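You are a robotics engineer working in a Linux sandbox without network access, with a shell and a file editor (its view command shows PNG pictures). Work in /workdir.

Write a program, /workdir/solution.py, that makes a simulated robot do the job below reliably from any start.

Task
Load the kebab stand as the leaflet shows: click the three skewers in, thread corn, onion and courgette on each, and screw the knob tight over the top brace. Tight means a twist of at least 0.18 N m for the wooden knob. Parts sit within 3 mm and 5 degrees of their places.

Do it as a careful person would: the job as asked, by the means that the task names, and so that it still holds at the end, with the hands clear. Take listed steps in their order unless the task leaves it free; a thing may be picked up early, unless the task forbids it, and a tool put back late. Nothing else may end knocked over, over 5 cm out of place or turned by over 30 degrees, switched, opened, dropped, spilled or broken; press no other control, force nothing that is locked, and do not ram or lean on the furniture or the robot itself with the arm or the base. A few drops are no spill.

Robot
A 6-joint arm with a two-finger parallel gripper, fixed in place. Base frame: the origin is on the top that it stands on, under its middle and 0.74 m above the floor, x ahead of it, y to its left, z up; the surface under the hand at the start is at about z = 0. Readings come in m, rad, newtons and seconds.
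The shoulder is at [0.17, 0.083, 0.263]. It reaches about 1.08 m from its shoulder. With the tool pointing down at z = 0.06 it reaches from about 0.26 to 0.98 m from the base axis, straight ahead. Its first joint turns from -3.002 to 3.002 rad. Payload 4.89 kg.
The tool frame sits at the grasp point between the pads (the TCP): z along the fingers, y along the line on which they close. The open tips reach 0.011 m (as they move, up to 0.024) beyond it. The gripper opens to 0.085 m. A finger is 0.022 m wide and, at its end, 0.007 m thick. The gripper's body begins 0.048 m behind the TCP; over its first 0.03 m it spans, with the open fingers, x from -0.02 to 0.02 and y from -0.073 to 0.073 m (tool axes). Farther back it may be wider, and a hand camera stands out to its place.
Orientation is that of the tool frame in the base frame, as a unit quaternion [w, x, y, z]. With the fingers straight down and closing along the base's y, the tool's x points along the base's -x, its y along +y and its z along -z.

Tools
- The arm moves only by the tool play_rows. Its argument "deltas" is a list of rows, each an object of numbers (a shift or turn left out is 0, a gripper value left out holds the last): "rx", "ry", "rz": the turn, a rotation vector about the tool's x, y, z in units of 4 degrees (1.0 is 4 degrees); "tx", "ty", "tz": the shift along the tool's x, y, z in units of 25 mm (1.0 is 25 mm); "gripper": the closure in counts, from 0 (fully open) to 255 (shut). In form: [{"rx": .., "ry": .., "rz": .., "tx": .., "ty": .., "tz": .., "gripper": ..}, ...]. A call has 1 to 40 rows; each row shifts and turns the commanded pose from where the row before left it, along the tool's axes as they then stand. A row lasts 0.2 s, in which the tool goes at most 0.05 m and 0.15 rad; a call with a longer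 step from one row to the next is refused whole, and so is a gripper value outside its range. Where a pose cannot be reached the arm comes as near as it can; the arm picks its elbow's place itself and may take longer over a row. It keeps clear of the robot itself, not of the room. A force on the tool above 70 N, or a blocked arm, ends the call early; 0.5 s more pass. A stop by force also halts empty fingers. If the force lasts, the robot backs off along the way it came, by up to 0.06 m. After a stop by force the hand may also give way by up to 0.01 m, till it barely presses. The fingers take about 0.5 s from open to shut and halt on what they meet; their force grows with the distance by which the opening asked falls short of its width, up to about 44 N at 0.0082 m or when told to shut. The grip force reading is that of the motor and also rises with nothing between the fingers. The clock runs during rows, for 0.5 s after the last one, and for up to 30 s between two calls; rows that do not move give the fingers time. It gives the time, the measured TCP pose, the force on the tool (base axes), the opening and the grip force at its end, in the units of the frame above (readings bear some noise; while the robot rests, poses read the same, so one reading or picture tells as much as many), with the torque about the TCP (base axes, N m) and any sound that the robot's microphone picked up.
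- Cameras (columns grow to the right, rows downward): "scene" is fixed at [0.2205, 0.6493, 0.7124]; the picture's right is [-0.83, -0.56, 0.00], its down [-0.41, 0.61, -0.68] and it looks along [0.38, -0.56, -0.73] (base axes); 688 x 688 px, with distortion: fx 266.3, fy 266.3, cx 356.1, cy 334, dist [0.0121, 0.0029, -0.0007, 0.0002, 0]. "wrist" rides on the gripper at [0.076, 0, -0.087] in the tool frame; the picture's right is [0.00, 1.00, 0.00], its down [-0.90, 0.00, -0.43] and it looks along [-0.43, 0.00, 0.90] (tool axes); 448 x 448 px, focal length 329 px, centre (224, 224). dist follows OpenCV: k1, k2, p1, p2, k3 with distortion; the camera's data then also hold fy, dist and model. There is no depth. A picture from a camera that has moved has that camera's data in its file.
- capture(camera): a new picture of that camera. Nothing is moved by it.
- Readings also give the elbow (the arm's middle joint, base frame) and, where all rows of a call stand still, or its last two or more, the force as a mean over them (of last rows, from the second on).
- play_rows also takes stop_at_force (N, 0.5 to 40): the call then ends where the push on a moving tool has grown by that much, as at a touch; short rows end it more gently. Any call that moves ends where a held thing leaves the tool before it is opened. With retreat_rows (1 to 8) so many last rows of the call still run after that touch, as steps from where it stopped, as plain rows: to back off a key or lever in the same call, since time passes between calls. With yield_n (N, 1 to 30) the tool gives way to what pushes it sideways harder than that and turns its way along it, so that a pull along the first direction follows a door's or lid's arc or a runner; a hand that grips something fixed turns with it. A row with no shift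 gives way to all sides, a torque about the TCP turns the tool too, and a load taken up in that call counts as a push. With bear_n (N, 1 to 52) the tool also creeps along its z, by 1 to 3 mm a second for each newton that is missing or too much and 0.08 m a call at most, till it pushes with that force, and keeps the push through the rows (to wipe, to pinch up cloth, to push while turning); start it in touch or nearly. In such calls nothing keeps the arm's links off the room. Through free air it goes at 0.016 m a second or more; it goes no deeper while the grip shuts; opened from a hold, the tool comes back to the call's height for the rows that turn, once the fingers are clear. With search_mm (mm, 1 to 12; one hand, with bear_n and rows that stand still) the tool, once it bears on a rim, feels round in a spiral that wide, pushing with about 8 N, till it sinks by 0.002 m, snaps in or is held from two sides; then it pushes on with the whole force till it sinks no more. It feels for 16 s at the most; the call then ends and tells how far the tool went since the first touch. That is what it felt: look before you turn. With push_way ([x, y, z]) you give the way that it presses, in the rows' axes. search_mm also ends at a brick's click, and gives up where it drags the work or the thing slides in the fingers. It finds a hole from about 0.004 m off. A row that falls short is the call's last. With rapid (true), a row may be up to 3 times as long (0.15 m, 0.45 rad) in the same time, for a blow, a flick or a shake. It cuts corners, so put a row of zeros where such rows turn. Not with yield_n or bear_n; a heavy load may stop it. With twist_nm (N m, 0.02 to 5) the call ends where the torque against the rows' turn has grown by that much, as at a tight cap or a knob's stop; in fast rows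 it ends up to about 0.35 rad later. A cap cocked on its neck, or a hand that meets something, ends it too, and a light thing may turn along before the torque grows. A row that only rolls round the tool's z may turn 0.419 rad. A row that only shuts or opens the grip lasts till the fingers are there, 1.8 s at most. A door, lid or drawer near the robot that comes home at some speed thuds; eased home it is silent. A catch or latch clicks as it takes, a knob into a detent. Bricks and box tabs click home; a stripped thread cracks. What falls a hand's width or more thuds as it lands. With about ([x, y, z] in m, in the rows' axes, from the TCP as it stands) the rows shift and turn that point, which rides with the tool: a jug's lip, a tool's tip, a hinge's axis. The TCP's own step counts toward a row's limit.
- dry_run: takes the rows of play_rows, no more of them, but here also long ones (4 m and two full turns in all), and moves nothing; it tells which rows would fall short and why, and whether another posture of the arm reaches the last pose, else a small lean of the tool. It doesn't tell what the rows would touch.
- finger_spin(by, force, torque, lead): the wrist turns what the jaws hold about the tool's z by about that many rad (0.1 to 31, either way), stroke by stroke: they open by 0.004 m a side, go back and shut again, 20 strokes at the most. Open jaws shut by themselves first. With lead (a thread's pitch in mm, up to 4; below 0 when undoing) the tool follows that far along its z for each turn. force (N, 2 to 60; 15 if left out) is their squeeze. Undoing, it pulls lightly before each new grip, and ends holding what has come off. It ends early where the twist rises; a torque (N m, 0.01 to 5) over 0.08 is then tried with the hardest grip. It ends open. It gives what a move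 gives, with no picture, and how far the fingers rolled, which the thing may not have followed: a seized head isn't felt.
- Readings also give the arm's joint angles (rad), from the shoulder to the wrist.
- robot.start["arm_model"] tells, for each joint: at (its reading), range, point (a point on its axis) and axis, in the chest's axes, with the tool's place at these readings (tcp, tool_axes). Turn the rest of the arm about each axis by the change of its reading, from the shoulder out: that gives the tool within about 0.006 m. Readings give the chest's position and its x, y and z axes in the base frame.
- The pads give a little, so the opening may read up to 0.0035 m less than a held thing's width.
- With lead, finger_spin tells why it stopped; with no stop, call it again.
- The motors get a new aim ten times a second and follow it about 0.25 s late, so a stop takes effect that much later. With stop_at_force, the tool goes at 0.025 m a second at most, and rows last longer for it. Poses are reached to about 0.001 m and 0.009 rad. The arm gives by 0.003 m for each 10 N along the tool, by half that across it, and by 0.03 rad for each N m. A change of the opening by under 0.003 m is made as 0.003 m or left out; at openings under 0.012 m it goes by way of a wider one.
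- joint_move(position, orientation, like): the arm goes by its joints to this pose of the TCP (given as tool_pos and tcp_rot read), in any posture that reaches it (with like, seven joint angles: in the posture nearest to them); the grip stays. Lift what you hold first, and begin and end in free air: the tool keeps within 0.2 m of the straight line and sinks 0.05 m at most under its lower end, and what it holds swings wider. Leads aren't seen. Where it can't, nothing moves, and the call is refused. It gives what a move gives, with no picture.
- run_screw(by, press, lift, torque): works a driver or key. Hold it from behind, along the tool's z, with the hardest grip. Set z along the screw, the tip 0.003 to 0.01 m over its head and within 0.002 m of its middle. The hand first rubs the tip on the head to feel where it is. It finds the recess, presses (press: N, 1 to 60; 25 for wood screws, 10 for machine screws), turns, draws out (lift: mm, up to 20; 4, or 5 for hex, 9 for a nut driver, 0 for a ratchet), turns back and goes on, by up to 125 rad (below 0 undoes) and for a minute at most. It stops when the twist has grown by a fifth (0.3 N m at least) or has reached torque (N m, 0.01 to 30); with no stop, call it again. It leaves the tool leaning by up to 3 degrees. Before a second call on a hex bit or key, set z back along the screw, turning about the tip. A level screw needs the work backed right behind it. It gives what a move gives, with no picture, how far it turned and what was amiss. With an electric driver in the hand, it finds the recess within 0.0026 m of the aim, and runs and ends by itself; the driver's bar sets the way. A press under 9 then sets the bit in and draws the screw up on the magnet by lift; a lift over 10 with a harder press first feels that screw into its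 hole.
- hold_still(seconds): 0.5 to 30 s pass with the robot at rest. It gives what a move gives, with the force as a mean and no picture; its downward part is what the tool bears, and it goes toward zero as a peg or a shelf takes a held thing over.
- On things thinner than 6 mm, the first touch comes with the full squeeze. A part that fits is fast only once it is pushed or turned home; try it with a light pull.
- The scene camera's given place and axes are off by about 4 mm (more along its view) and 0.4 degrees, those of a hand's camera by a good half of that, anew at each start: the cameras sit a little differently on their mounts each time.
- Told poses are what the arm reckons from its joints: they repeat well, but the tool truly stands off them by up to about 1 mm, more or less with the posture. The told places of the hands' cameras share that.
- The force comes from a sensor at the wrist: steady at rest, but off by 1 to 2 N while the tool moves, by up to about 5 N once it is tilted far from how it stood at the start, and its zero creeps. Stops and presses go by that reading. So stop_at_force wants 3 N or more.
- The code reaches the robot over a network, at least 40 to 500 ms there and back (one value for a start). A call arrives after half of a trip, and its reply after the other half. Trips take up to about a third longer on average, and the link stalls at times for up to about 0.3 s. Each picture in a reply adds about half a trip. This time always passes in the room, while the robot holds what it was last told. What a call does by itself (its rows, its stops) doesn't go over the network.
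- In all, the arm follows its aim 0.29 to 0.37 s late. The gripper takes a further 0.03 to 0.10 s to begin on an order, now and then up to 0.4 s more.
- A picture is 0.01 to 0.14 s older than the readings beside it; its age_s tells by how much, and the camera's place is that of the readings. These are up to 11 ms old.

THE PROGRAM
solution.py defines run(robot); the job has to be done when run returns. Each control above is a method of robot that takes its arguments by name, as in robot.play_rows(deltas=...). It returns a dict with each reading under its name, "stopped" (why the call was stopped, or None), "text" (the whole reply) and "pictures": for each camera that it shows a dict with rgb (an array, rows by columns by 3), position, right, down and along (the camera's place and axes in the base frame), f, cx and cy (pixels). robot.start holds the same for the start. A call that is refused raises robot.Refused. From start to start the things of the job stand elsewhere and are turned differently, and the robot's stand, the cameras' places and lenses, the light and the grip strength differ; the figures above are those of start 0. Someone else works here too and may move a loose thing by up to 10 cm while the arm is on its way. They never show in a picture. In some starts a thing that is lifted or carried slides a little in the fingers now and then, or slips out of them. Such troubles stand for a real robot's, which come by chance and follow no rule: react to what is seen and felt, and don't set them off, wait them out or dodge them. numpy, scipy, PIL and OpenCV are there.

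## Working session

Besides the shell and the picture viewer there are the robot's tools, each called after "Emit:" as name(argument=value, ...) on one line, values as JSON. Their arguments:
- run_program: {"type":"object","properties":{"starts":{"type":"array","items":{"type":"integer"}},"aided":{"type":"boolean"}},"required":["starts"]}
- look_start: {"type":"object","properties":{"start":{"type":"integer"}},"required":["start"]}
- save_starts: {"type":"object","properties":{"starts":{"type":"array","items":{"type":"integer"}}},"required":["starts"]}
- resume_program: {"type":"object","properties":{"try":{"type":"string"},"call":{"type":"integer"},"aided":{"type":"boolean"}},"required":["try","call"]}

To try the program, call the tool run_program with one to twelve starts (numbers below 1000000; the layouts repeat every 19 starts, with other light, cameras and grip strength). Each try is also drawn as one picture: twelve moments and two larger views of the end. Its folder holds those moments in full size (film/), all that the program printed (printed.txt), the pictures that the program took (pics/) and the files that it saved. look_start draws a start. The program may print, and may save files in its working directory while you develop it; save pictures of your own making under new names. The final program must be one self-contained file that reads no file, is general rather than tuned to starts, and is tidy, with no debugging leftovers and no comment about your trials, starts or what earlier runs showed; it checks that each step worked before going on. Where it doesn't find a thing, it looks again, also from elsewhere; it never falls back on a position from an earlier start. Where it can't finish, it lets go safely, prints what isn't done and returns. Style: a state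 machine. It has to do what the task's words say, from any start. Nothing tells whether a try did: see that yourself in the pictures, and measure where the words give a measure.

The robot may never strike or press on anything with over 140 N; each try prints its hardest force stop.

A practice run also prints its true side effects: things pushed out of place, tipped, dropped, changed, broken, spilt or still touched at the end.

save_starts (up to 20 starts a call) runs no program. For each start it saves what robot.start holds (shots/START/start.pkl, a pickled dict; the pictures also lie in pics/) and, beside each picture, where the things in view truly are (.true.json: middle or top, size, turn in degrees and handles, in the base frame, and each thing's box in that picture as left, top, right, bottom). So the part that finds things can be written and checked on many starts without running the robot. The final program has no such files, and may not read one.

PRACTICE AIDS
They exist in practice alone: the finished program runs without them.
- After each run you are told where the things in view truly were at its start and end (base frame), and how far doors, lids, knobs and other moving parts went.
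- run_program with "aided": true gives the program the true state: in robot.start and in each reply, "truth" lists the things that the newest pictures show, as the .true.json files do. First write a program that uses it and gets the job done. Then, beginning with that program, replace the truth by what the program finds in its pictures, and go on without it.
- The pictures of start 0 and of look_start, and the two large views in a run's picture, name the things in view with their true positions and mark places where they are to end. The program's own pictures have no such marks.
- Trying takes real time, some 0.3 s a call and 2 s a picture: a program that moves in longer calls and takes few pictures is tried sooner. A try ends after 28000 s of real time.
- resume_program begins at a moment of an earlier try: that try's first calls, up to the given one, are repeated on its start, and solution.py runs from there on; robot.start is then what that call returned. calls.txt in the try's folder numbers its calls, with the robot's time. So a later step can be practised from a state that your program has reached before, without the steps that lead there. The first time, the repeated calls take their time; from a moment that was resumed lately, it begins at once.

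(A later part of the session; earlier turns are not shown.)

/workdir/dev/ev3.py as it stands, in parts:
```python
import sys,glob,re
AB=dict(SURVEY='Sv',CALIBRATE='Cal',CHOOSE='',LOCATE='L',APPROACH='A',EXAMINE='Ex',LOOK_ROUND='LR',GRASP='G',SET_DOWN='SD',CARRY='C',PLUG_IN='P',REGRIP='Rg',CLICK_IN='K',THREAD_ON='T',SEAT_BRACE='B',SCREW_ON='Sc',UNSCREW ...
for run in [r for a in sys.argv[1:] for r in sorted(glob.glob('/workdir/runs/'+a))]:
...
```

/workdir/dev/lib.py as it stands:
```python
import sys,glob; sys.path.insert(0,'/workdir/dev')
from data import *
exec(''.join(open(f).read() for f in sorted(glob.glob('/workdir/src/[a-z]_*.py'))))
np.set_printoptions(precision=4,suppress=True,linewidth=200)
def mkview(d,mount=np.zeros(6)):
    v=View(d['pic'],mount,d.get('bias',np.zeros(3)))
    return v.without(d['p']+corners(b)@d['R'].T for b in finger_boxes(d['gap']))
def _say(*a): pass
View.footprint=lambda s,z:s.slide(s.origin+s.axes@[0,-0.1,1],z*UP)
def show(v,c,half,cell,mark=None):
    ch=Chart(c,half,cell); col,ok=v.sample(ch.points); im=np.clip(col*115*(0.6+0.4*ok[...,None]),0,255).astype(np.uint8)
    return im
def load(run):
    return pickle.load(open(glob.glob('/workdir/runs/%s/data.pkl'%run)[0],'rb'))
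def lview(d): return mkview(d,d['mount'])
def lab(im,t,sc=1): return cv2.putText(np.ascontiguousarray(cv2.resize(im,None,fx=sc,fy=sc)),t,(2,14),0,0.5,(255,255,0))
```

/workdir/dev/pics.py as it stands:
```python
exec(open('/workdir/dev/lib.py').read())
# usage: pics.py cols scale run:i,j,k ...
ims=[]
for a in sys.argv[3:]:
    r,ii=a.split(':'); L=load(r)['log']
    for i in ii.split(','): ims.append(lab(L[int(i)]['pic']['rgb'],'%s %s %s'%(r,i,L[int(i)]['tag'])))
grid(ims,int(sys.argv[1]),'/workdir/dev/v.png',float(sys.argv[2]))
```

Emit:
run_program(starts=[12,14,17,2], aided=true)

```text
start 12: the program ran to its end; ended at 1464 s after 890 calls; force stops 0; side effects: none; picture: runs/031_start12/film.png
truly, at the start (base frame, m): kebab stand middle [0.625, -0.28, 0.078], turned -180.0 degrees; corn wheel middle [0.478, -0.204, 0.023], turned 180.0 degrees; corn wheel middle [0.281, -0.269, 0.02], turned -147.0 degrees; corn wheel middle [0.274, -0.191, 0.019], turned -128.0 degrees; onion slice middle [0.388, -0.185, 0.02], turned -90.0 degrees; onion slice middle [0.573, -0.09, 0.012], turned 91.0 degrees; onion slice middle [0.471, -0.103, 0.012], turned -134.0 degrees; courgette slice middle [0.409, -0.264, 0.022], turned -26.0 degrees; courgette slice middle [0.317, -0.458, 0.014], turned 57.0 degrees; courgette slice middle [0.213, -0.381, 0.014], turned -168.0 degrees; top brace middle [0.852, -0.18, 0.009], turned -125.0 degrees; steel skewer middle [0.766, -0.314, 0.078], turned -157.0 degrees; steel skewer middle [0.787, -0.365, 0.078], turned -157.0 degrees; steel skewer middle [0.809, -0.415, 0.078], turned -157.0 degrees; wooden knob middle [0.867, -0.559, 0.016], turned 154.0 degrees; pork sausage middle [0.168, -0.295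, 0.02], turned -95.0 degrees
truly, at the end (base frame, m): kebab stand middle [0.625, -0.28, 0.078], turned -180.0 degrees; corn wheel middle [0.671, -0.306, 0.049], turned 19.0 degrees; corn wheel middle [0.625, -0.226, 0.049], turned 167.0 degrees; corn wheel middle [0.579, -0.306, 0.049], turned -77.0 degrees; onion slice middle [0.625, -0.226, 0.076], turned -157.0 degrees; onion slice middle [0.671, -0.306, 0.076], turned -97.0 degrees; onion slice middle [0.579, -0.306, 0.076], turned -36.0 degrees; courgette slice middle [0.625, -0.226, 0.102], turned -77.0 degrees; courgette slice middle [0.579, -0.306, 0.102], turned 174.0 degrees; courgette slice middle [0.671, -0.306, 0.102], turned 57.0 degrees; top brace middle [0.625, -0.266, 0.138], turned 179.0 degrees; steel skewer middle [0.671, -0.306, 0.08], turned 24.0 degrees; steel skewer middle [0.625, -0.227, 0.08], turned -69.0 degrees; steel skewer middle [0.579, -0.306, 0.08], turned 9.0 degrees; wooden knob middle [0.625, -0.28, 0.163], turned -25.0 degrees; leaflet middle [0.604, -0.566, 0.133], turned 179.0 degrees
The stand is loaded; the knob was tightened to 0.28 N m.
loads 14

start 14: the program ran to its end; ended at 1681 s after 898 calls; force stops 0; side effects: none; picture: runs/031_start14/film.png
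truly, at the start (base frame, m): kebab stand middle [0.214, 0.589, 0.078], turned 89.0 degrees; corn wheel middle [0.424, 0.293, 0.015], turned -57.0 degrees; corn wheel middle [0.382, 0.648, 0.015], turned -106.0 degrees; corn wheel middle [0.412, 0.565, 0.015], turned 133.0 degrees; onion slice middle [0.273, 0.456, 0.02], turned -26.0 degrees; onion slice middle [0.226, 0.209, 0.012], turned 88.0 degrees; onion slice middle [0.369, 0.16, 0.012], turned 79.0 degrees; courgette slice middle [0.144, 0.362, 0.022], turned 120.0 degrees; courgette slice middle [0.284, 0.371, 0.022], turned 73.0 degrees; courgette slice middle [0.347, 0.453, 0.022], turned 114.0 degrees; top brace middle [0.109, 0.807, 0.009], turned -158.0 degrees; steel skewer middle [0.306, 0.762, 0.078], turned -106.0 degrees; steel skewer middle [0.358, 0.747, 0.078], turned -106.0 degrees; steel skewer middle [0.411, 0.732, 0.078], turned -106.0 degrees; wooden knob middle [0.299, 0.832, 0.016], turned 135.0 degrees; vegetable board middle [0.25, 0.361, 0.004], turned -93.0 degrees
truly, at the end (base frame, m): kebab stand middle [0.213, 0.588, 0.078], turned 89.0 degrees; corn wheel middle [0.265, 0.587, 0.049], turned 78.0 degrees; corn wheel middle [0.187, 0.635, 0.049], turned -68.0 degrees; corn wheel middle [0.186, 0.543, 0.049], turned 167.0 degrees; onion slice middle [0.185, 0.542, 0.076], turned 90.0 degrees; onion slice middle [0.187, 0.634, 0.076], turned -55.0 degrees; onion slice middle [0.267, 0.587, 0.076], turned -92.0 degrees; courgette slice middle [0.186, 0.542, 0.102], turned 97.0 degrees; courgette slice middle [0.266, 0.586, 0.102], turned 162.0 degrees; courgette slice middle [0.187, 0.634, 0.102], turned -8.0 degrees; top brace middle [0.207, 0.6, 0.138], turned -152.0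 degrees; steel skewer middle [0.187, 0.634, 0.08], turned 125.0 degrees; steel skewer middle [0.266, 0.587, 0.08], turned 132.0 degrees; steel skewer middle [0.186, 0.542, 0.08], turned -149.0 degrees; wooden knob middle [0.213, 0.588, 0.163], turned -35.0 degrees; skewer block middle [0.357, 0.748, 0.012], turned -106.0 degrees
The stand is loaded; the knob was tightened to 0.32 N m.
loads 14

start 17: the program ran to its end; ended at 12224 s after 7075 calls; force stops 0; side effects: kb guard was dropped, not set down; kb skewer2 was dropped, not set down; kb skewer0 was dropped, not set down; picture: runs/031_start17/film.png
truly, at the start (base frame, m): kebab stand middle [0.724, -0.267, 0.078], turned -178.0 degrees; corn wheel middle [0.578, -0.204, 0.023], turned 180.0 degrees; corn wheel middle [0.376, -0.283, 0.019], turned -93.0 degrees; corn wheel middle [0.543, -0.051, 0.015], turned 92.0 degrees; onion slice middle [0.664, -0.079, 0.012], turned -24.0 degrees; onion slice middle [0.448, -0.244, 0.02], turned 173.0 degrees; onion slice middle [0.371, -0.453, 0.012], turned 49.0 degrees; courgette slice middle [0.559, -0.122, 0.014], turned 134.0 degrees; courgette slice middle [0.72, -0.413, 0.014], turned 101.0 degrees; courgette slice middle [0.393, -0.162, 0.019], turned -24.0 degrees; top brace middle [0.917, -0.147, 0.009], turned 6.0 degrees; steel skewer middle [0.873, -0.3, 0.078], turned -174.0 degrees; steel skewer middle [0.88, -0.355, 0.078], turned -174.0 degrees; steel skewer middle [0.886, -0.409, 0.078], turned -174.0 degrees; wooden knob middle [1.026, -0.25, 0.016], turned -3.0 degrees; vegetable board middle [0.503, -0.28, 0.004], turned 180.0 degrees
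truly, at the end (base frame, m): kebab stand middle [0.728, -0.271, 0.078], turned -179.0 degrees; corn wheel middle [0.775, -0.297, 0.049], turned 2.0 degrees; corn wheel middle [0.683, -0.299, 0.049], turned -2.0 degrees; corn wheel middle [0.727, -0.219, 0.049], turned -25.0 degrees; onion slice middle [0.683, -0.299, 0.076], turned 72.0 degrees; onion slice middle [0.774, -0.297, 0.076], turned -39.0 degrees; onion slice middle [0.727, -0.219, 0.076], turned 11.0 degrees; courgette slice middle [0.775, -0.297, 0.102], turned -55.0 degrees; courgette slice middle [0.682, -0.299, 0.102], turned -156.0 degrees; courgette slice middle [0.727, -0.219, 0.102], turned -85.0 degrees; top brace middle [0.792, -0.233, 0.017], turned -25.0 degrees; steel skewer middle [0.727, -0.219, 0.08], turned -73.0 degrees; steel skewer middle [0.774, -0.297, 0.08], turned 28.0 degrees; steel skewer middle [0.683, -0.299, 0.08], turned -13.0 degrees; wooden knob middle [1.026, -0.25, 0.016], turned -3.0 degrees; skewer block middle [0.898, -0.32, 0.012], turned -176.0 degrees
Not done: top brace, knob
loads 12

start 2: the program ran to its end; ended at 1449 s after 773 calls; force stops 0; side effects: none; picture: runs/031_start2/film.png
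truly, at the start (base frame, m): kebab stand middle [0.625, -0.28, 0.078], turned -180.0 degrees; corn wheel middle [0.433, -0.236, 0.023], turned 100.0 degrees; corn wheel middle [0.266, -0.153, 0.015], turned 5.0 degrees; corn wheel middle [0.278, -0.274, 0.02], turned -78.0 degrees; onion slice middle [0.474, -0.406, 0.017], turned 25.0 degrees; onion slice middle [0.563, -0.423, 0.012], turned -31.0 degrees; onion slice middle [0.254, -0.381, 0.012], turned 164.0 degrees; courgette slice middle [0.281, -0.455, 0.014], turned -26.0 degrees; courgette slice middle [0.364, -0.346, 0.022], turned 165.0 degrees; courgette slice middle [0.332, -0.072, 0.014], turned -123.0 degrees; top brace middle [0.89, -0.25, 0.009], turned 141.0 degrees; steel skewer middle [0.765, -0.196, 0.078], turned 178.0 degrees; steel skewer middle [0.763, -0.251, 0.078], turned 178.0 degrees; steel skewer middle [0.761, -0.306, 0.078], turned 178.0 degrees; wooden knob middle [0.691, -0.143, 0.016], turned 153.0 degrees; knurled nut middle [0.14, -0.385, 0.008], turned -180.0 degrees
truly, at the end (base frame, m): kebab stand middle [0.625, -0.279, 0.078], turned 180.0 degrees; corn wheel middle [0.672, -0.306, 0.049], turned 144.0 degrees; corn wheel middle [0.626, -0.226, 0.049], turned -70.0 degrees; corn wheel middle [0.579, -0.305, 0.049], turned -32.0 degrees; onion slice middle [0.625, -0.226, 0.076], turned 18.0 degrees; onion slice middle [0.58, -0.305, 0.076], turned 63.0 degrees; onion slice middle [0.672, -0.306, 0.076], turned 20.0 degrees; courgette slice middle [0.626, -0.226, 0.102], turned -54.0 degrees; courgette slice middle [0.672, -0.306, 0.102], turned -37.0 degrees; courgette slice middle [0.579, -0.305, 0.102], turned -25.0 degrees; top brace middle [0.626, -0.266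, 0.138], turned 178.0 degrees; steel skewer middle [0.579, -0.306, 0.08], turned -150.0 degrees; steel skewer middle [0.626, -0.226, 0.08], turned 137.0 degrees; steel skewer middle [0.671, -0.306, 0.08], turned 27.0 degrees; wooden knob middle [0.625, -0.279, 0.163], turned -160.0 degrees; leaflet middle [0.603, -0.558, 0.133], turned 179.0 degrees
The stand is loaded; the knob was tightened to 0.32 N m.
loads 14
```

```bash
cd /workdir; python3 dev/ev3.py '031*'
```

```text
== 031_start12
 1: L A G C DROP(skewer 0.18 #76 p16) Sv Ex <[0.693,-0.393,0.008] d=[-0.0,0.3,0.1] tilt 96/95> G SD Ex <[0.72,-0.093,0.008] d=[0.1,0.7,0.6] tilt 96/95> G C P Rg K V
 2: L A G C DROP(skewer 0.05 #165 p27) Sv Ex !(a close look did not show skewer #184 p31) Sv Ex <[0.727,-0.235,0.023] d=[-0.7,0.1,-1.3] tilt 87/88> G C P Rg K V
 4: L A G C DROP(corn 0.36 #277 p45) Sv Ex <[0.277,-0.315,0.022] d=[1.4,-0.8,0.0] tilt 94/90> G SD L A G C T V
 8: L A G C !(a move did not arrive: stopped in row 9: held th #443 p74) Sv L A G C T V
 9: L A G !(fingers closed to 0.0348 m on courgette slice #488 p82) L A G C T V
 11: Sv L A G C DROP(courgette 0.16 #572 p98) Sv Ex <[0.536,-0.423,0.014] d=[0.2,-0.1,1.1] tilt 2/0> G SD L A G C T V
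 12: L A G C DROP(top 0.26 #645 p109) Sv L A G C B V
 13: L A G SD L A G C DROP(knob 0.20 #720 p121) Sv L Ex <[0.818,-0.08,0.015] tilt 179> G SD Ex <[0.81,-0.092,0.016] d=[-0.2,-0.9,-0.1] tilt 87/90> G SD L A G C Sc Ti twists [0.0, 0.04, 0.07, 0.09, 0.11, 0.08, 0.16, 0.2, 0.22, 0.28, 0.27, 0.23, 0.2, 0.32, 0.24, 0.1, 0.27, 0.25] VTraceback (most recent call last):
  File "/workdir/dev/ev3.py", line 11, in <module>
    s=AB[m[1]]
      ~~^^^^^^
KeyError: 'END'
```

```bash
cd /workdir && sed -i "s/FINISH='FIN')/FINISH='FIN',END='')/" dev/ev3.py; python3 dev/ev3.py '031*14' '031*17' '031*t2' | cut -c1-900; grep -n "thud\|DROP" runs/031_start17/log.txt | cut -c1-150;  grep -c "thud" runs/031_start{12,14,2}/log.txt
```

```text
== 031_start14
 0: Sv Cal L A G C DROP(skewer 0.15 #61 p11) Sv Ex <[0.325,0.623,0.008] d=[-0.2,-1.3,1.1] tilt 96/95> G C P Rg K V
 2: L A G C DROP(skewer 0.24 #155 p24) Sv L A G C P K V
 4: L A G C DROP(corn 0.06 #243 p40) Sv Ex <[0.352,0.563,0.021] d=[-0.5,-0.6,-0.2] tilt 90/90> G SD Ex <[0.055,0.478,0.021] d=[-1.7,-0.7,1.5] tilt 96/90> G SD L A G C T V
 6: L A G C DROP(onion 0.27 #365 p59) Sv L A G C T V
 7: L A G C DROP(onion 0.08 #419 p68) Sv L A G C T V
 8: L A Ex <[0.253,0.515,0.031] d=[-0.5,-0.8,5.6] tilt 145/0> G !(fingers closed to 0.0372 m on onion slice #488 p79) Ex <[0.247,0.527,0.027] d=[-0.7,0.1,3.8] tilt 32/23> G !(fingers met something on way to onion slice #507 p82) Ex <[0.247,0.527,0.027] d=[-0.7,-0.0,3.9] tilt 30/23> G SD Ex <[0.024,0.521,0.021] d=[-0.3,-1.0,2.1] tilt 90/90> G SD L A G C T V
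 12: L A G C DROP(top 0.20 #690 p114) Sv L A G C B V
 13: L A G C DROP(knob 0.19 #743 p123) Sv L Ex <[0.364,0.568,0.015] tilt 180> G SD Ex <[0.387,0.488,0.016] d=[-0.3,-0.2,-0.7] tilt 93/90> G SD L A G C Sc Ti twists [0.0, 0.02, 0.08, 0.09, 0.09, 0.13, 0.15, 0.19, 0.24, 0.28, 0.27, 0.21, 0.28, 0.35] V
== 031_start17
 1: L A G C DROP(skewer 0.07 #76 p16) Sv Ex <[0.761,-0.378,0.008] d=[1.1,-0.9,-0.1] tilt 95/95> G C P Rg K V
 2: L A G C DROP(skewer 0.10 #141 p24) Sv Ex !(a close look did not show skewer #247 p57) Sv Ex <[0.855,-0.425,0.024] d=[0.4,-0.4,0.7] tilt 78/77> G !(fingers met something on way to skewer #285 p66) Ex <[0.857,-0.421,0.024] d=[0.5,-0.1,0.8] tilt 77/78> G !(fingers met something on way to skewer #303 p69) Ex <[0.862,-0.424,0.008] d=[0.1,-0.9,0.3] tilt 96/95> G !(fingers met something on way to skewer #322 p72) Ex <[0.862,-0.424,0.008] d=[0.4,-1.0,0.5] tilt 96/95> G !(fingers met something on way to skewer #341 p75) Ex <[0.862,-0.424,0.008] d=[0.3,-0.9,1.1] tilt 96/95> G !(fingers met something on way to skewer #359 p78) Ex <[0.862,-0.424,0.008] d=[0.3,-1.0,1.3] tilt 96/95> G SD Ex <[0.852,0.018,0.008] d=[0.7,-0.8,-0.3] tilt 95/95> G SD Ex <[0.851,0.024,0.008] d=[0.3,-0.6,1.3] tilt 95/95> G SD Ex <[0.851,0.023,0.008] d=[1.1,-0.1,0.3] tilt 95/95> G SD Ex <[0.848,0.024,0.008] d=[1.2,-0.6,1.
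 4: L A G !(fingers closed to 0.0375 m on corn wheel #5676 p774) L A G C T V
 5: L A G C DROP(corn 0.18 #5728 p783) Sv L A G C T V
 6: L A G C DROP(onion 0.20 #5778 p791) Sv L A G C T V
 7: L A G C DROP(onion 0.06 #5828 p799) Sv L A G C T V
 8: L A G C DROP(onion 0.04 #5878 p807) Sv Ex <[0.69,-0.218,0.03] d=[-1.0,-1.2,-5.6] tilt 85/90> G SD !(place is out of reach #5904 p811) SD L A G C T V
 12: UNFINISHED L A G C DROP(top 0.10 #6035 p834) Sv !(no top brace was found #6131 p864) Sv !(no top brace was found #6189 p882) Sv !(no top brace was found #6282 p912) Sv !(no top brace was found #6322 p924) Sv !(no top brace was found #6364 p937) Sv !(no top brace was found #6457 p967) Sv !(no top brace was found #6551 p997) Sv !(no top brace was found #6645 p1027) Sv !(no top brace was found #6697 p1043) Sv !(no top brace was found #6791 p1073) Sv !(no top brace was found #6885 p1103) Sv !(no top brace was found #6979 p1133) Sv !(no top brace was found #7073 p1163) GIVEUP
== 031_start2
 2: L A G C DROP(skewer 0.16 #105 p21) Sv L A G C P K V
 3: L A G C DROP(corn 0.08 #170 p33) Sv Ex <[0.522,-0.264,0.026] d=[0.4,-0.4,-0.4] tilt 123/59> G SD L A G C T V
 4: L A G C DROP(corn 0.35 #244 p44) Sv L A G C T V
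 7: L A G C DROP(onion 0.17 #358 p64) Sv L A G C T V
 9: L A G C DROP(courgette 0.19 #438 p78) Sv L A G C T V
 11: L A G C DROP(courgette 0.10 #518 p91) Sv L A G C T V
 12: L A G C DROP(top 0.26 #568 p99) Sv L A G C B V
 13: L A G C DROP(knob 0.15 #639 p114) Sv Ex <[0.673,-0.187,0.016] d=[0.1,-0.1,-0.2] tilt 180/180> G SD Ex <[0.691,-0.071,0.016] d=[1.2,0.2,-0.4] tilt 90/90> G SD L A G C Sc Ti twists [0.0, 0.08, 0.1, 0.11, 0.12, 0.14, 0.19, 0.21, 0.27, 0.3, 0.35] V
79:  #76 play_ n=11  t=114 p=[0.7585, -0.3024, 0.2806] F=[0.5, 0.3, 0.4] T=[-0.04, 0.09, 0.0] gap=0.0129/0 thud 
80:DROP skewer 1 [ 0.791 -0.303  0.281] to stand 0.07
184:  #141 play_ n=14  t=230 p=[0.7946, -0.3051, 0.2801] F=[0.1, -0.1, -0.2] T=[0.01, 0.02, 0.0] gap=0.0129/0 thud 
185:DROP skewer 2 [ 0.809 -0.323  0.28 ] to stand 0.10
9243:  #5728 play_ n=13  t=10536 p=[0.6216, -0.3032, 0.2194] F=[0.2, -0.4, 0.9] T=[0.04, 0.07, 0.03] gap=0.0524/0 thud 
9244:DROP corn wheel 5 [ 0.555 -0.315  0.22 ] to stand 0.18
9307:  #5778 play_ n=13  t=10603 p=[0.5458, -0.2633, 0.2188] F=[-0.3, -0.4, 1.0] T=[0.03, -0.02, 0.02] gap=0.0507/0 thud 
9308:DROP onion slice 6 [ 0.523 -0.261  0.219] to stand 0.20
9375:  #5828 play_ n=12  t=10676 p=[0.7212, -0.2599, 0.2191] F=[0.5, -0.3, 0.9] T=[0.03, 0.12, 0.03] gap=0.0512/0 thud 
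9376:DROP onion slice 7 [ 0.712 -0.212  0.219] to stand 0.06
9442:DROP onion slice 8 [ 0.722 -0.225  0.219] to stand 0.04
9650:  #6035 play_ n=11  t=11002 p=[0.7817, -0.2794, 0.2164] F=[0.0, -0.4, 1.1] T=[0.05, 0.04, 0.03] gap=0.0403/0 thud 
9651:DROP top brace 12 [ 0.823 -0.243  0.217] to stand 0.10
runs/031_start12/log.txt:5
runs/031_start14/log.txt:6
runs/031_start2/log.txt:5
```

```bash
cd /workdir && awk '/#141 /{f=1} /#400 /{f=0} f' runs/031_start17/log.txt | grep -v "err \[\|^outline" | cut -c1-175 | awk 'NR<8 || (NR>72 && NR<175)' | grep -v "joint\|^CHOOSE\|^RECOVER"; python3 dev/pics.py 4 0.75 031_start17:55,56,57,64,65,66,70,72
```

```text
  #141 play_ n=14  t=230 p=[0.7946, -0.3051, 0.2801] F=[0.1, -0.1, -0.2] T=[0.01, 0.02, 0.0] gap=0.0129/0 thud 
DROP skewer 2 [ 0.809 -0.323  0.28 ] to stand 0.10
  #142 hold_ n=0 {'seconds': 1} t=232 p=[0.7946, -0.3051, 0.2801] F=[0.2, -0.2, -0.2] T=[0.02, 0.03, -0.01] gap=0.0129/0  
  #143 play_ n=1  t=233 p=[0.7946, -0.3052, 0.2801] F=[0.2, 0.0, -0.1] T=[0.0, 0.03, 0.01] gap=0.0000/32  
  SETBACK dropped
PRINT carry: dropped
EXAMINE cpu=38 ('skewer', [0.4321, -0.176, 0.0159], np.float64(57.0))
  #238 play_ n=1  t=349 p=[0.6314, -0.2879, 0.3251] F=[0.2, 0.3, 0.2] T=[-0.07, 0.05, 0.0] gap=0.0227/0  
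  #240 play_ n=14  t=353 p=[0.4621, -0.1955, 0.17] F=[0.3, 0.2, 0.6] T=[-0.05, 0.05, 0.02] gap=0.0227/0  
  #241 pic 55 
  #243 play_ n=16  t=358 p=[0.4503, -0.2027, 0.1699] F=[0.4, 0.3, 0.2] T=[-0.05, 0.08, 0.0] gap=0.0227/0  
  #244 pic 56 
  #246 play_ n=30  t=366 p=[0.4507, -0.1882, 0.1698] F=[-0.1, 0.4, 0.0] T=[-0.07, -0.01, 0.0] gap=0.0227/0  
  #247 pic 57 
  SETBACK a close look did not show the skewer
PRINT examine: a close look did not show the skewer
  #248 play_ n=1  t=369 p=[0.4508, -0.1882, 0.1697] F=[-0.1, 0.0, -0.1] T=[-0.01, -0.01, 0.0] gap=0.0389/0  
  #249 play_ n=2  t=370 p=[0.4507, -0.1879, 0.2012] F=[0.2, 0.6, 0.1] T=[-0.1, 0.05, -0.01] gap=0.0389/0  
SURVEY cpu=39 ('skewer', [0.4321, -0.176, 0.0159], np.float64(57.0))
  #251 play_ n=5  t=373 p=[0.4505, -0.1877, 0.3706] F=[0.1, 0.3, -0.2] T=[-0.07, 0.03, 0.0] gap=0.0389/0  
  #254 play_ n=29  t=381 p=[0.6273, -0.1675, 0.3695] F=[0.0, 0.1, 0.1] T=[-0.02, 0.0, 0.0] gap=0.0389/0  
  #255 pic 58 
  #257 play_ n=8  t=387 p=[0.706, 0.065, 0.3701] F=[0.1, 0.1, -0.1] T=[-0.02, 0.01, -0.01] gap=0.0389/0  
  #258 pic 59 
  #260 play_ n=13  t=392 p=[0.8121, -0.3502, 0.3698] F=[0.4, 0.5, 0.0] T=[-0.07, 0.08, 0.01] gap=0.0389/0  
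  #261 pic 60 
  #263 play_ n=10  t=396 p=[0.528, -0.4395, 0.3698] F=[0.6, 0.2, 0.2] T=[-0.03, 0.09, 0.02] gap=0.0389/0  
  #264 pic 61 
  #266 play_ n=9  t=400 p=[0.2791, -0.3947, 0.3698] F=[0.5, -0.1, -0.1] T=[0.01, 0.08, 0.01] gap=0.0389/0  
  #267 pic 62 
  #269 play_ n=16  t=405 p=[0.361, 0.0853, 0.3699] F=[0.6, -0.1, 0.5] T=[0.01, 0.08, -0.01] gap=0.0389/0  
  #270 pic 63 
EXAMINE cpu=45 ('skewer', [0.8205, -0.4052, 0.0174], np.float64(66.2))
  #271 play_ n=1  t=407 p=[0.3612, 0.0851, 0.3699] F=[0.5, 0.1, 0.7] T=[-0.02, 0.08, -0.01] gap=0.0227/0  
  #273 play_ n=25  t=414 p=[0.7581, -0.4145, 0.208] F=[-0.3, 0.4, 0.0] T=[-0.05, 0.0, -0.03] gap=0.0227/0  
  #274 pic 64 
  #276 play_ n=17  t=420 p=[0.8538, -0.4067, 0.1789] F=[-0.3, 0.4, 0.4] T=[-0.07, -0.02, 0.0] gap=0.0227/0  
  #277 pic 65 
  #279 play_ n=33  t=429 p=[0.8214, -0.3624, 0.1466] F=[-0.6, 0.2, 0.2] T=[-0.05, -0.05, 0.04] gap=0.0227/0  
  #280 pic 66 
stray steel skewer at [0.855, -0.425, 0.024] d=[0.4, -0.4, 0.7] tilt 78/77
  #282 play_ n=35  t=441 p=[0.8752, -0.429, 0.1047] F=[-0.8, -0.1, 0.4] T=[-0.01, -0.09, 0.05] gap=0.0227/0  
GRASP cpu=51 ('skewer', [0.8159, -0.405, 0.0151], np.float64(77.8))
  #284 play_ n=1  t=443 p=[0.8758, -0.4292, 0.0994] F=[-0.7, -0.1, 0.7] T=[0.02, -0.1, 0.05] gap=0.0227/0  
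  #285 play_ n=12 {'stop_at_force': 7} t=446 p=[0.8756, -0.4289, 0.0561] F=[-0.9, -0.1, 0.9] T=[-0.05, -0.11, 0.09] gap=0.0227/0  stopped in row 11: FORCE
  SETBACK the fingers met something on the way to the skewer
PRINT grasp: the fingers met something on the way to the skewer
  #286 play_ n=1  t=447 p=[0.8763, -0.4284, 0.0581] F=[0.2, 0.1, 3.5] T=[0.0, -0.12, 0.05] gap=0.0389/0  
  #287 play_ n=8  t=450 p=[0.875, -0.4292, 0.1989] F=[-0.7, 0.3, 0.0] T=[-0.09, -0.08, 0.05] gap=0.0389/0  
EXAMINE cpu=51 ('skewer', [0.8159, -0.405, 0.0151], np.float64(77.8))
  #289 play_ n=1  t=452 p=[0.8757, -0.4285, 0.2009] F=[-0.7, 0.3, -0.4] T=[-0.11, -0.07, 0.04] gap=0.0227/0  
  #291 play_ n=13  t=456 p=[0.7872, -0.3938, 0.1977] F=[0.3, 0.6, 0.0] T=[-0.09, 0.07, -0.03] gap=0.0227/0  
  #292 pic 67 
  #294 play_ n=12  t=462 p=[0.8517, -0.4013, 0.1785] F=[0.2, 0.5, 0.4] T=[-0.09, 0.03, -0.01] gap=0.0227/0  
  #295 pic 68 
  #297 play_ n=30  t=472 p=[0.8471, -0.3677, 0.151] F=[-0.3, 0.5, 0.4] T=[-0.08, -0.02, 0.01] gap=0.0227/0  
  #298 pic 69 
stray steel skewer at [0.857, -0.421, 0.024] d=[0.5, -0.1, 0.8] tilt 77/78
  #300 play_ n=28  t=481 p=[0.8778, -0.423, 0.106] F=[-1.0, -0.1, 0.6] T=[0.02, -0.1, 0.06] gap=0.0227/0  
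GRASP cpu=57 ('skewer', [0.8171, -0.4027, 0.0148], np.float64(77.3))
  #302 play_ n=1  t=485 p=[0.8774, -0.4234, 0.0996] F=[-0.8, 0.1, 0.5] T=[-0.01, -0.08, 0.06] gap=0.0227/0  
  #303 play_ n=12 {'stop_at_force': 7} t=489 p=[0.8776, -0.4235, 0.056] F=[-1.5, -0.4, 1.7] T=[-0.03, -0.04, 0.07] gap=0.0227/0  stopped in row 12: FORCE
  SETBACK the fingers met something on the way to the skewer
PRINT grasp: the fingers met something on the way to the skewer
  #304 play_ n=1  t=490 p=[0.8786, -0.4228, 0.0579] F=[-0.7, 1.8, 4.7] T=[0.07, -0.09, 0.07] gap=0.0389/0  
  #305 play_ n=8  t=492 p=[0.8779, -0.4238, 0.1982] F=[-0.9, 0.0, -0.3] T=[-0.08, -0.08, 0.05] gap=0.0389/0  
EXAMINE cpu=57 ('skewer', [0.8171, -0.4027, 0.0148], np.float64(77.3))
  #307 play_ n=1  t=495 p=[0.8786, -0.4228, 0.2013] F=[-1.0, 0.3, 0.4] T=[-0.05, -0.1, 0.06] gap=0.0227/0  
  #309 play_ n=11  t=498 p=[0.8236, -0.3884, 0.188] F=[-0.1, 0.5, 0.4] T=[-0.06, 0.01, 0.0] gap=0.0227/0  
  #310 pic 70 
  #312 play_ n=19  t=505 p=[0.834, -0.4248, 0.3064] F=[0.1, 0.7, -0.3] T=[-0.09, 0.03, -0.03] gap=0.0227/0  
  #313 pic 71 
  #315 play_ n=34  t=514 p=[0.8734, -0.375, 0.1512] F=[-0.5, 0.0, 0.7] T=[0.01, -0.08, 0.01] gap=0.0227/0  
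  #316 pic 72 
stray steel skewer at [0.862, -0.424, 0.008] d=[0.1, -0.9, 0.3] tilt 96/95
  #318 play_ n=38  t=527 p=[0.8816, -0.427, 0.244] F=[-0.6, 0.1, 0.5] T=[-0.02, -0.03, 0.04] gap=0.0227/0  
  #319 play_ n=4  t=528 p=[0.8816, -0.4267, 0.0945] F=[-1.2, 0.3, 0.3] T=[-0.04, -0.13, 0.08] gap=0.0227/0  
GRASP cpu=64 ('skewer', [0.8204, -0.4074, 0.0128], np.float64(95.7))
  #321 play_ n=1  t=531 p=[0.8818, -0.4267, 0.0894] F=[-0.9, -0.1, 0.3] T=[0.01, -0.09, 0.06] gap=0.0227/0  
  #322 play_ n=12 {'stop_at_force': 7} t=533 p=[0.8819, -0.427, 0.0557] F=[-1.2, -0.6, 1.4] T=[-0.1, -0.05, 0.06] gap=0.0227/0  stopped in row 9: FORCE
  SETBACK the fingers met something on the way to the skewer
PRINT grasp: the fingers met something on the way to the skewer
  #323 play_ n=1  t=535 p=[0.8826, -0.4263, 0.0576] F=[0.3, 0.9, 3.8] T=[-0.02, -0.06, 0.03] gap=0.0389/0  
  #324 play_ n=8  t=537 p=[0.8812, -0.4267, 0.1987] F=[-0.6, 0.2, 0.2] T=[-0.04, -0.04, 0.03] gap=0.0384/0  
EXAMINE cpu=64 ('skewer', [0.8204, -0.4074, 0.0128], np.float64(95.7))
  #326 play_ n=1  t=540 p=[0.8828, -0.4267, 0.2013] F=[-1.0, -0.1, 0.1] T=[-0.02, -0.09, 0.07] gap=0.0224/0  
  #328 play_ n=24  t=546 p=[0.8405, -0.4046, 0.1786] F=[-0.1, 0.4, 0.4] T=[-0.09, -0.01, 0.0] gap=0.0224/0  
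  #329 pic 73 
  #331 play_ n=20  t=552 p=[0.8315, -0.425, 0.3064] F=[0.4, 0.9, -0.1] T=[-0.1, 0.06, -0.03] gap=0.0224/0  
  #332 pic 74 
```

View /workdir/dev/v.png

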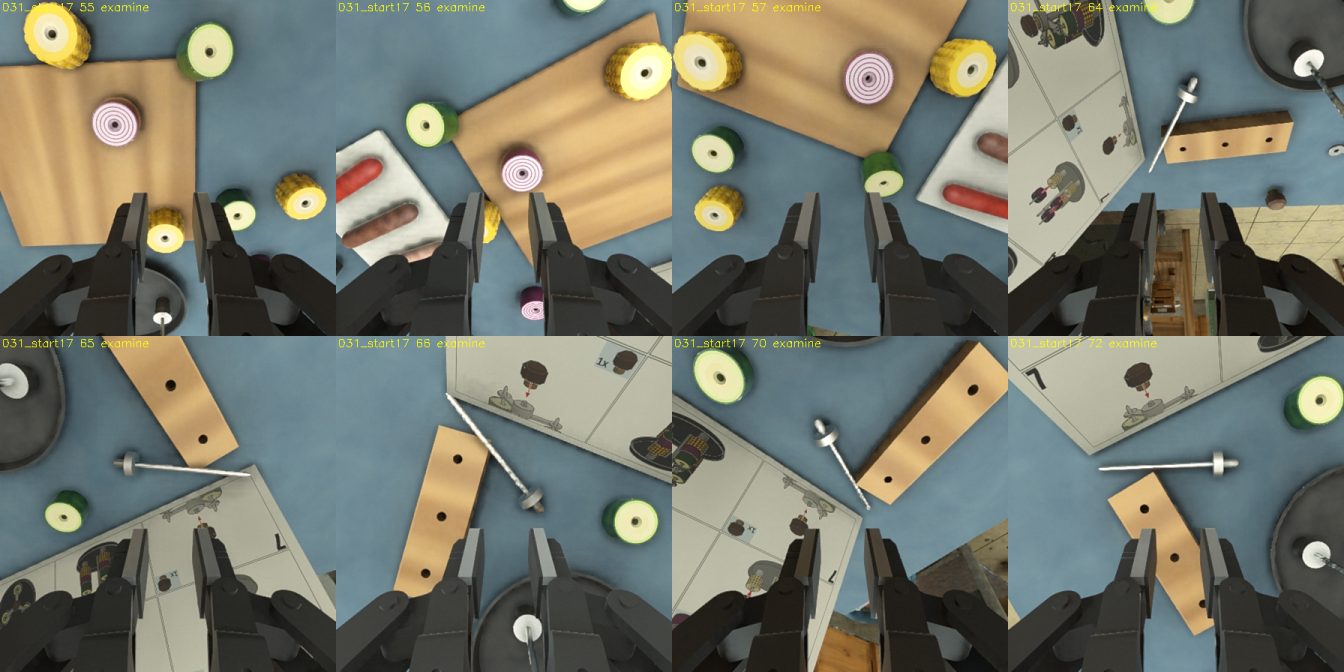

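```bash
cd /workdir && wc -l src/* && cat dev/build.sh && cat src/a_head.py src/b_geom.py src/c_arm.py
```

```text
   25 src/a_head.py
   51 src/b_geom.py
  201 src/c_arm.py
  166 src/d_view.py
  156 src/e_fit.py
  262 src/f_kit.py
   95 src/f_lost.py
  172 src/g_room.py
  691 src/h_job.py
 1819 total
#!/bin/bash
cd /workdir; python3 - "$@" <<'PY'
import glob,sys
parts=[open(f).read().strip('\n') for f in sorted(glob.glob('src/[a-z]_*.py'))]
s='\n\n\n'.join(parts)+'\n'
if sys.argv[1:]!=['final']:
    s+=open('dev/tail.py').read()
    for f in sys.argv[1:]: s+=open(f).read()
else: s=''.join(l for l in s.splitlines(True) if '_say(' not in l)
open('solution.py','w').write(s); compile(s,'solution.py','exec')
PY
"""Load the vegetable kebab stand: skewers, corn, onion, courgette, top brace, knob.

The parts are found with the hand camera, each is looked at again just before it is
gripped, and the stand is measured again just before a part goes on. Lengths are in
metres, angles in radians, forces in newtons.
"""
import contextlib
import copy
import enum
import heapq
import itertools
import re
from dataclasses import dataclass, field, replace

import cv2
import numpy as np
from scipy import ndimage
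from scipy.optimize import least_squares
from scipy.spatial import KDTree
from scipy.spatial.transform import Rotation

UP = np.array([0.0, 0.0, 1.0])
TOOL_DOWN = np.diag([-1.0, 1.0, -1.0])
deg = np.radians


# ---------------------------------------------------------------- geometry

def turn(rotvec):
    return Rotation.from_rotvec(np.array(rotvec, float)).as_matrix()


def rotvec(matrix):
    return Rotation.from_matrix(matrix).as_rotvec()


def norm(v):
    return np.linalg.norm(v, axis=-1)


def unit(v):
    return np.asarray(v, float) / (norm(v)[..., None] + 1e-12)


def wrap(angle, period=2 * np.pi):
    return (angle + period / 2) % period - period / 2


def level(angle):
    """Level unit vector(s) with this bearing."""
    return np.stack([np.cos(angle), np.sin(angle), np.zeros_like(angle)], -1)


def bearing(v):
    return np.arctan2(v[1], v[0])


def at_height(p, z):
    return np.array([p[0], p[1], z])


def flat_distance(a, b):
    return norm(np.asarray(a)[..., :2] - np.asarray(b)[..., :2])


def swing(axis):
    """The shortest rotation that takes the vertical to this axis."""
    normal = np.cross(UP, axis)
    return turn(normal / max(norm(normal), 1e-9) * np.arctan2(norm(normal), axis[2]))


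def attitude(heading, lean=0.0, cant=0.0):
    """Tool axes for fingers that point down, with the camera looking towards `heading`;
    `lean` swings the finger tips that way, and `cant` swings them along the closing line."""
    return Rotation.from_euler("ZYX", [heading, -lean, cant]).as_matrix() @ TOOL_DOWN


# ---------------------------------------------------------------- the arm

class Setback(Exception):
    """A step did not work out; the state machine decides what to try next."""


class NoWay(Setback):
    """No clear path was found, and the arm has not moved."""


class Kinematics:
    """Closed-form posture of the arm (elbow up), from the robot's own description."""

    def __init__(self, start):
        model = start["arm_model"]
        points, axes = np.array(model["point"]), np.array(model["axis"])
        self.pivot = np.array(start["chest position"]) + points[0]
        side = axes[1]

        def in_plane(v):
            return norm(v - (v @ side) * side)

        self.upper = in_plane(points[3] - points[1])
        self.fore = in_plane(points[4] - points[3])
        self.offset = (points[5] - points[0]) @ side
        self.wrist = (points[6] - points[5]) @ np.cross(side, -axes[6])
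        self.hand = (np.array(model["tcp"]) - points[5]) @ axes[6]
        self.bend_range = model["range"][3]
        self.roll_limit = model["range"][6][1]

    def frame(self, p, R):
        """The wrist's centre, the first joint's angle and the last joint's."""
        centre = p - self.hand * R[:, 2]
        out = centre - self.pivot
        pan = bearing(out) - np.arcsin(min(1.0, self.offset / norm(out[:2])))
        back = unit(np.cross(level(pan + np.pi / 2), R[:, 2]))
        return centre, pan, back, np.arctan2(R[:, 0] @ np.cross(R[:, 2], back), R[:, 0] @ back)

    def links(self, p, R):
        """Points along the wrist and the forearm, or None for a pose out of reach."""
        centre, pan, back, roll = self.frame(p, R)
        knuckle = centre + abs(self.wrist) * back
        end = knuckle - self.offset * level(pan + np.pi / 2)
        span = norm(end - self.pivot)
        bend = np.arccos(np.clip((span ** 2 - self.upper ** 2 - self.fore ** 2)
                                 / (2 * self.upper * self.fore), -1, 1))
        if (not self.bend_range[0] + 0.28 < bend < self.bend_range[1] - 0.03
                or abs(roll) > self.roll_limit - 0.12 or (end - self.pivot) @ level(pan) < 0.06):
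            return None
        along = (end - self.pivot) / span
        rise = np.arcsin(self.fore * np.sin(bend) / span)
        elbow = self.pivot + turn(-rise * level(pan + np.pi / 2)) @ along * self.upper
        return np.vstack([np.linspace(centre, knuckle, 3), np.linspace(knuckle, end, 4),
                          np.linspace(end, elbow, 10)])


class Arm:
    """Moves the tool and keeps track of the commanded pose (p, R)."""

    def __init__(self, robot):
        self.robot = robot
        self.kin = Kinematics(robot.start)
        self.reading = robot.start
        self.sounds = []
        self.p, self.R = self.position, self.axes

    @property
    def position(self):
        return np.array(self.reading["tool_pos"], float)

    @property
    def axes(self):
        return Rotation.from_quat(np.roll(self.reading["tcp_rot"], -1)).as_matrix()

    @property
    def force(self):
        return np.array(self.reading.get("mean force", self.reading["ft_force"]), float)

    @property
    def gap(self):
        return self.reading["finger_gap"]

    @property
    def roll(self):
        return self.kin.frame(self.p, self.R)[3]

    def call(self, control, **arguments):
        try:
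            self.reading = getattr(self.robot, control)(**arguments)
        except self.robot.Refused as why:
            raise Setback(f"{control} was refused: {why}") from why
        if self.reading.get("heard"):
            self.sounds.append(str(self.reading["heard"]))
        return self.reading["stopped"]

    def heard(self, *words):
        return any(word in sound for sound in self.sounds for word in words)

    def lose_track(self):
        """After a call that steers by itself, the measured pose stands in for the commanded."""
        self.p, self.R = self.position, self.axes

    def settle(self):
        """In free air: take out the drift that relative moves have left."""
        quaternion = np.roll(Rotation.from_matrix(self.R).as_quat(), 1)
        self.call("joint_move", position=self.p.tolist(), orientation=quaternion.tolist(),
                  like=list(self.reading["joint angles"]))

    def rows(self, path):
        rows, p, R = [], self.p, self.R
        for q, S in path:
            step = np.r_[R.T @ (q - p) / 0.025, rotvec(R.T @ S) / deg(4)]
            rows.append(dict(zip(("tx", "ty", "tz", "rx", "ry", "rz"), step.tolist())))
            p, R = q, S
        return rows

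    def straight(self, p, R, step, start=None):
        p0, R0 = start or (self.p, self.R)
        spin = rotvec(R0.T @ R)
        n = int(np.ceil(max(norm(p - p0) / step, norm(spin) / 0.14) - 1e-4))
        return [(p0 + (p - p0) * s, R0 @ turn(spin * s)) for s in np.arange(1, n + 1) / n]

    def around(self, p, R, start=None, step=0.04, spin=0.14):
        """A path that circles the first joint and never rolls the wrist through its stop."""
        def coordinates(p, R):
            centre, pan, _, roll = self.kin.frame(p, R)
            out = centre - self.kin.pivot
            tilt = turn([0, 0, -pan]) @ R @ turn([0, 0, -roll]) @ TOOL_DOWN
            return np.r_[pan, roll, turn([0, 0, -pan]) @ out, rotvec(tilt)]

        def pose(c):
            pan = turn([0, 0, c[0]])
            R = pan @ turn(c[5:]) @ TOOL_DOWN @ turn([0, 0, c[1]])
            return self.kin.pivot + pan @ c[2:5] + self.kin.hand * R[:, 2], R

        first = start or (self.p, self.R)
        a, b = coordinates(*first), coordinates(p, R)
        for n in itertools.count(max(1, int(norm(p - first[0]) / step))):
            path = [pose(a + (b - a) * s) for s in np.arange(1, n + 1) / n]
            if all(norm(v[0] - u[0]) <= step and norm(rotvec(u[1].T @ v[1])) <= spin
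                   for u, v in zip([first] + path, path)):
                return path

    def follow(self, path, rest=0, **options):
        """Play a path; returns why it stopped, if it did."""
        while path:
            part, path = path[:38], path[38:]
            origin = self.p
            stopped = self.call("play_rows", deltas=self.rows(part) + [{}] * (0 if path else rest),
                                **options)
            self.p, self.R = part[-1]
            if not stopped and re.search("out of reach|short by", self.reading["text"]):
                self.lose_track()
                raise Setback("a pose was out of reach")
            if stopped and "as was asked" in stopped and norm(self.p - origin) > 1e-6:
                way = unit(self.p - origin)
                self.p = origin + way * ((self.position - origin) @ way)
            elif stopped:
                self.lose_track()
            if stopped:
                return stopped
        return None

    def move(self, path, rest=0):
        """Follow a path through free air."""
        stopped = self.follow(path, rest)
        if stopped or norm(self.position - self.p) > 0.01:
            self.lose_track()
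            raise Setback(f"a move did not arrive: {stopped or 'it fell short'}")

    def line(self, p, R=None, step=0.04, rest=0):
        self.move(self.straight(p, self.R if R is None else R, step), rest)

    def feel(self, p, force, step=0.005):
        """Go towards p until the push has grown by `force`; true at a touch."""
        return bool(self.follow(self.straight(p, self.R, step), stop_at_force=force))

    def can_follow(self, path):
        thinned = path[::-int(np.ceil(len(path) / 40))][::-1]
        try:
            return "fall short" not in self.robot.dry_run(deltas=self.rows(thinned))["text"]
        except self.robot.Refused:
            return False

    def holds(self, width):
        """Do the fingers squeeze something about this wide?"""
        return self.reading["finger_force"] > 5 and max(width - 0.006, 0.001) < self.gap < width + 0.003

    def twist(self):
        """The steady torque against a turn about the tool's z."""
        readings = []
        for _ in range(3):
            self.call("hold_still", seconds=0.5)
            readings.append(-self.axes[:, 2] @ self.reading["ft_torque"])
        return np.mean(readings)

    def jaws(self, opening):
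        counts = int(np.clip(round(255 * (1 - opening / 0.085)), 0, 255))
        self.call("play_rows", deltas=[{"gripper": counts}])
```

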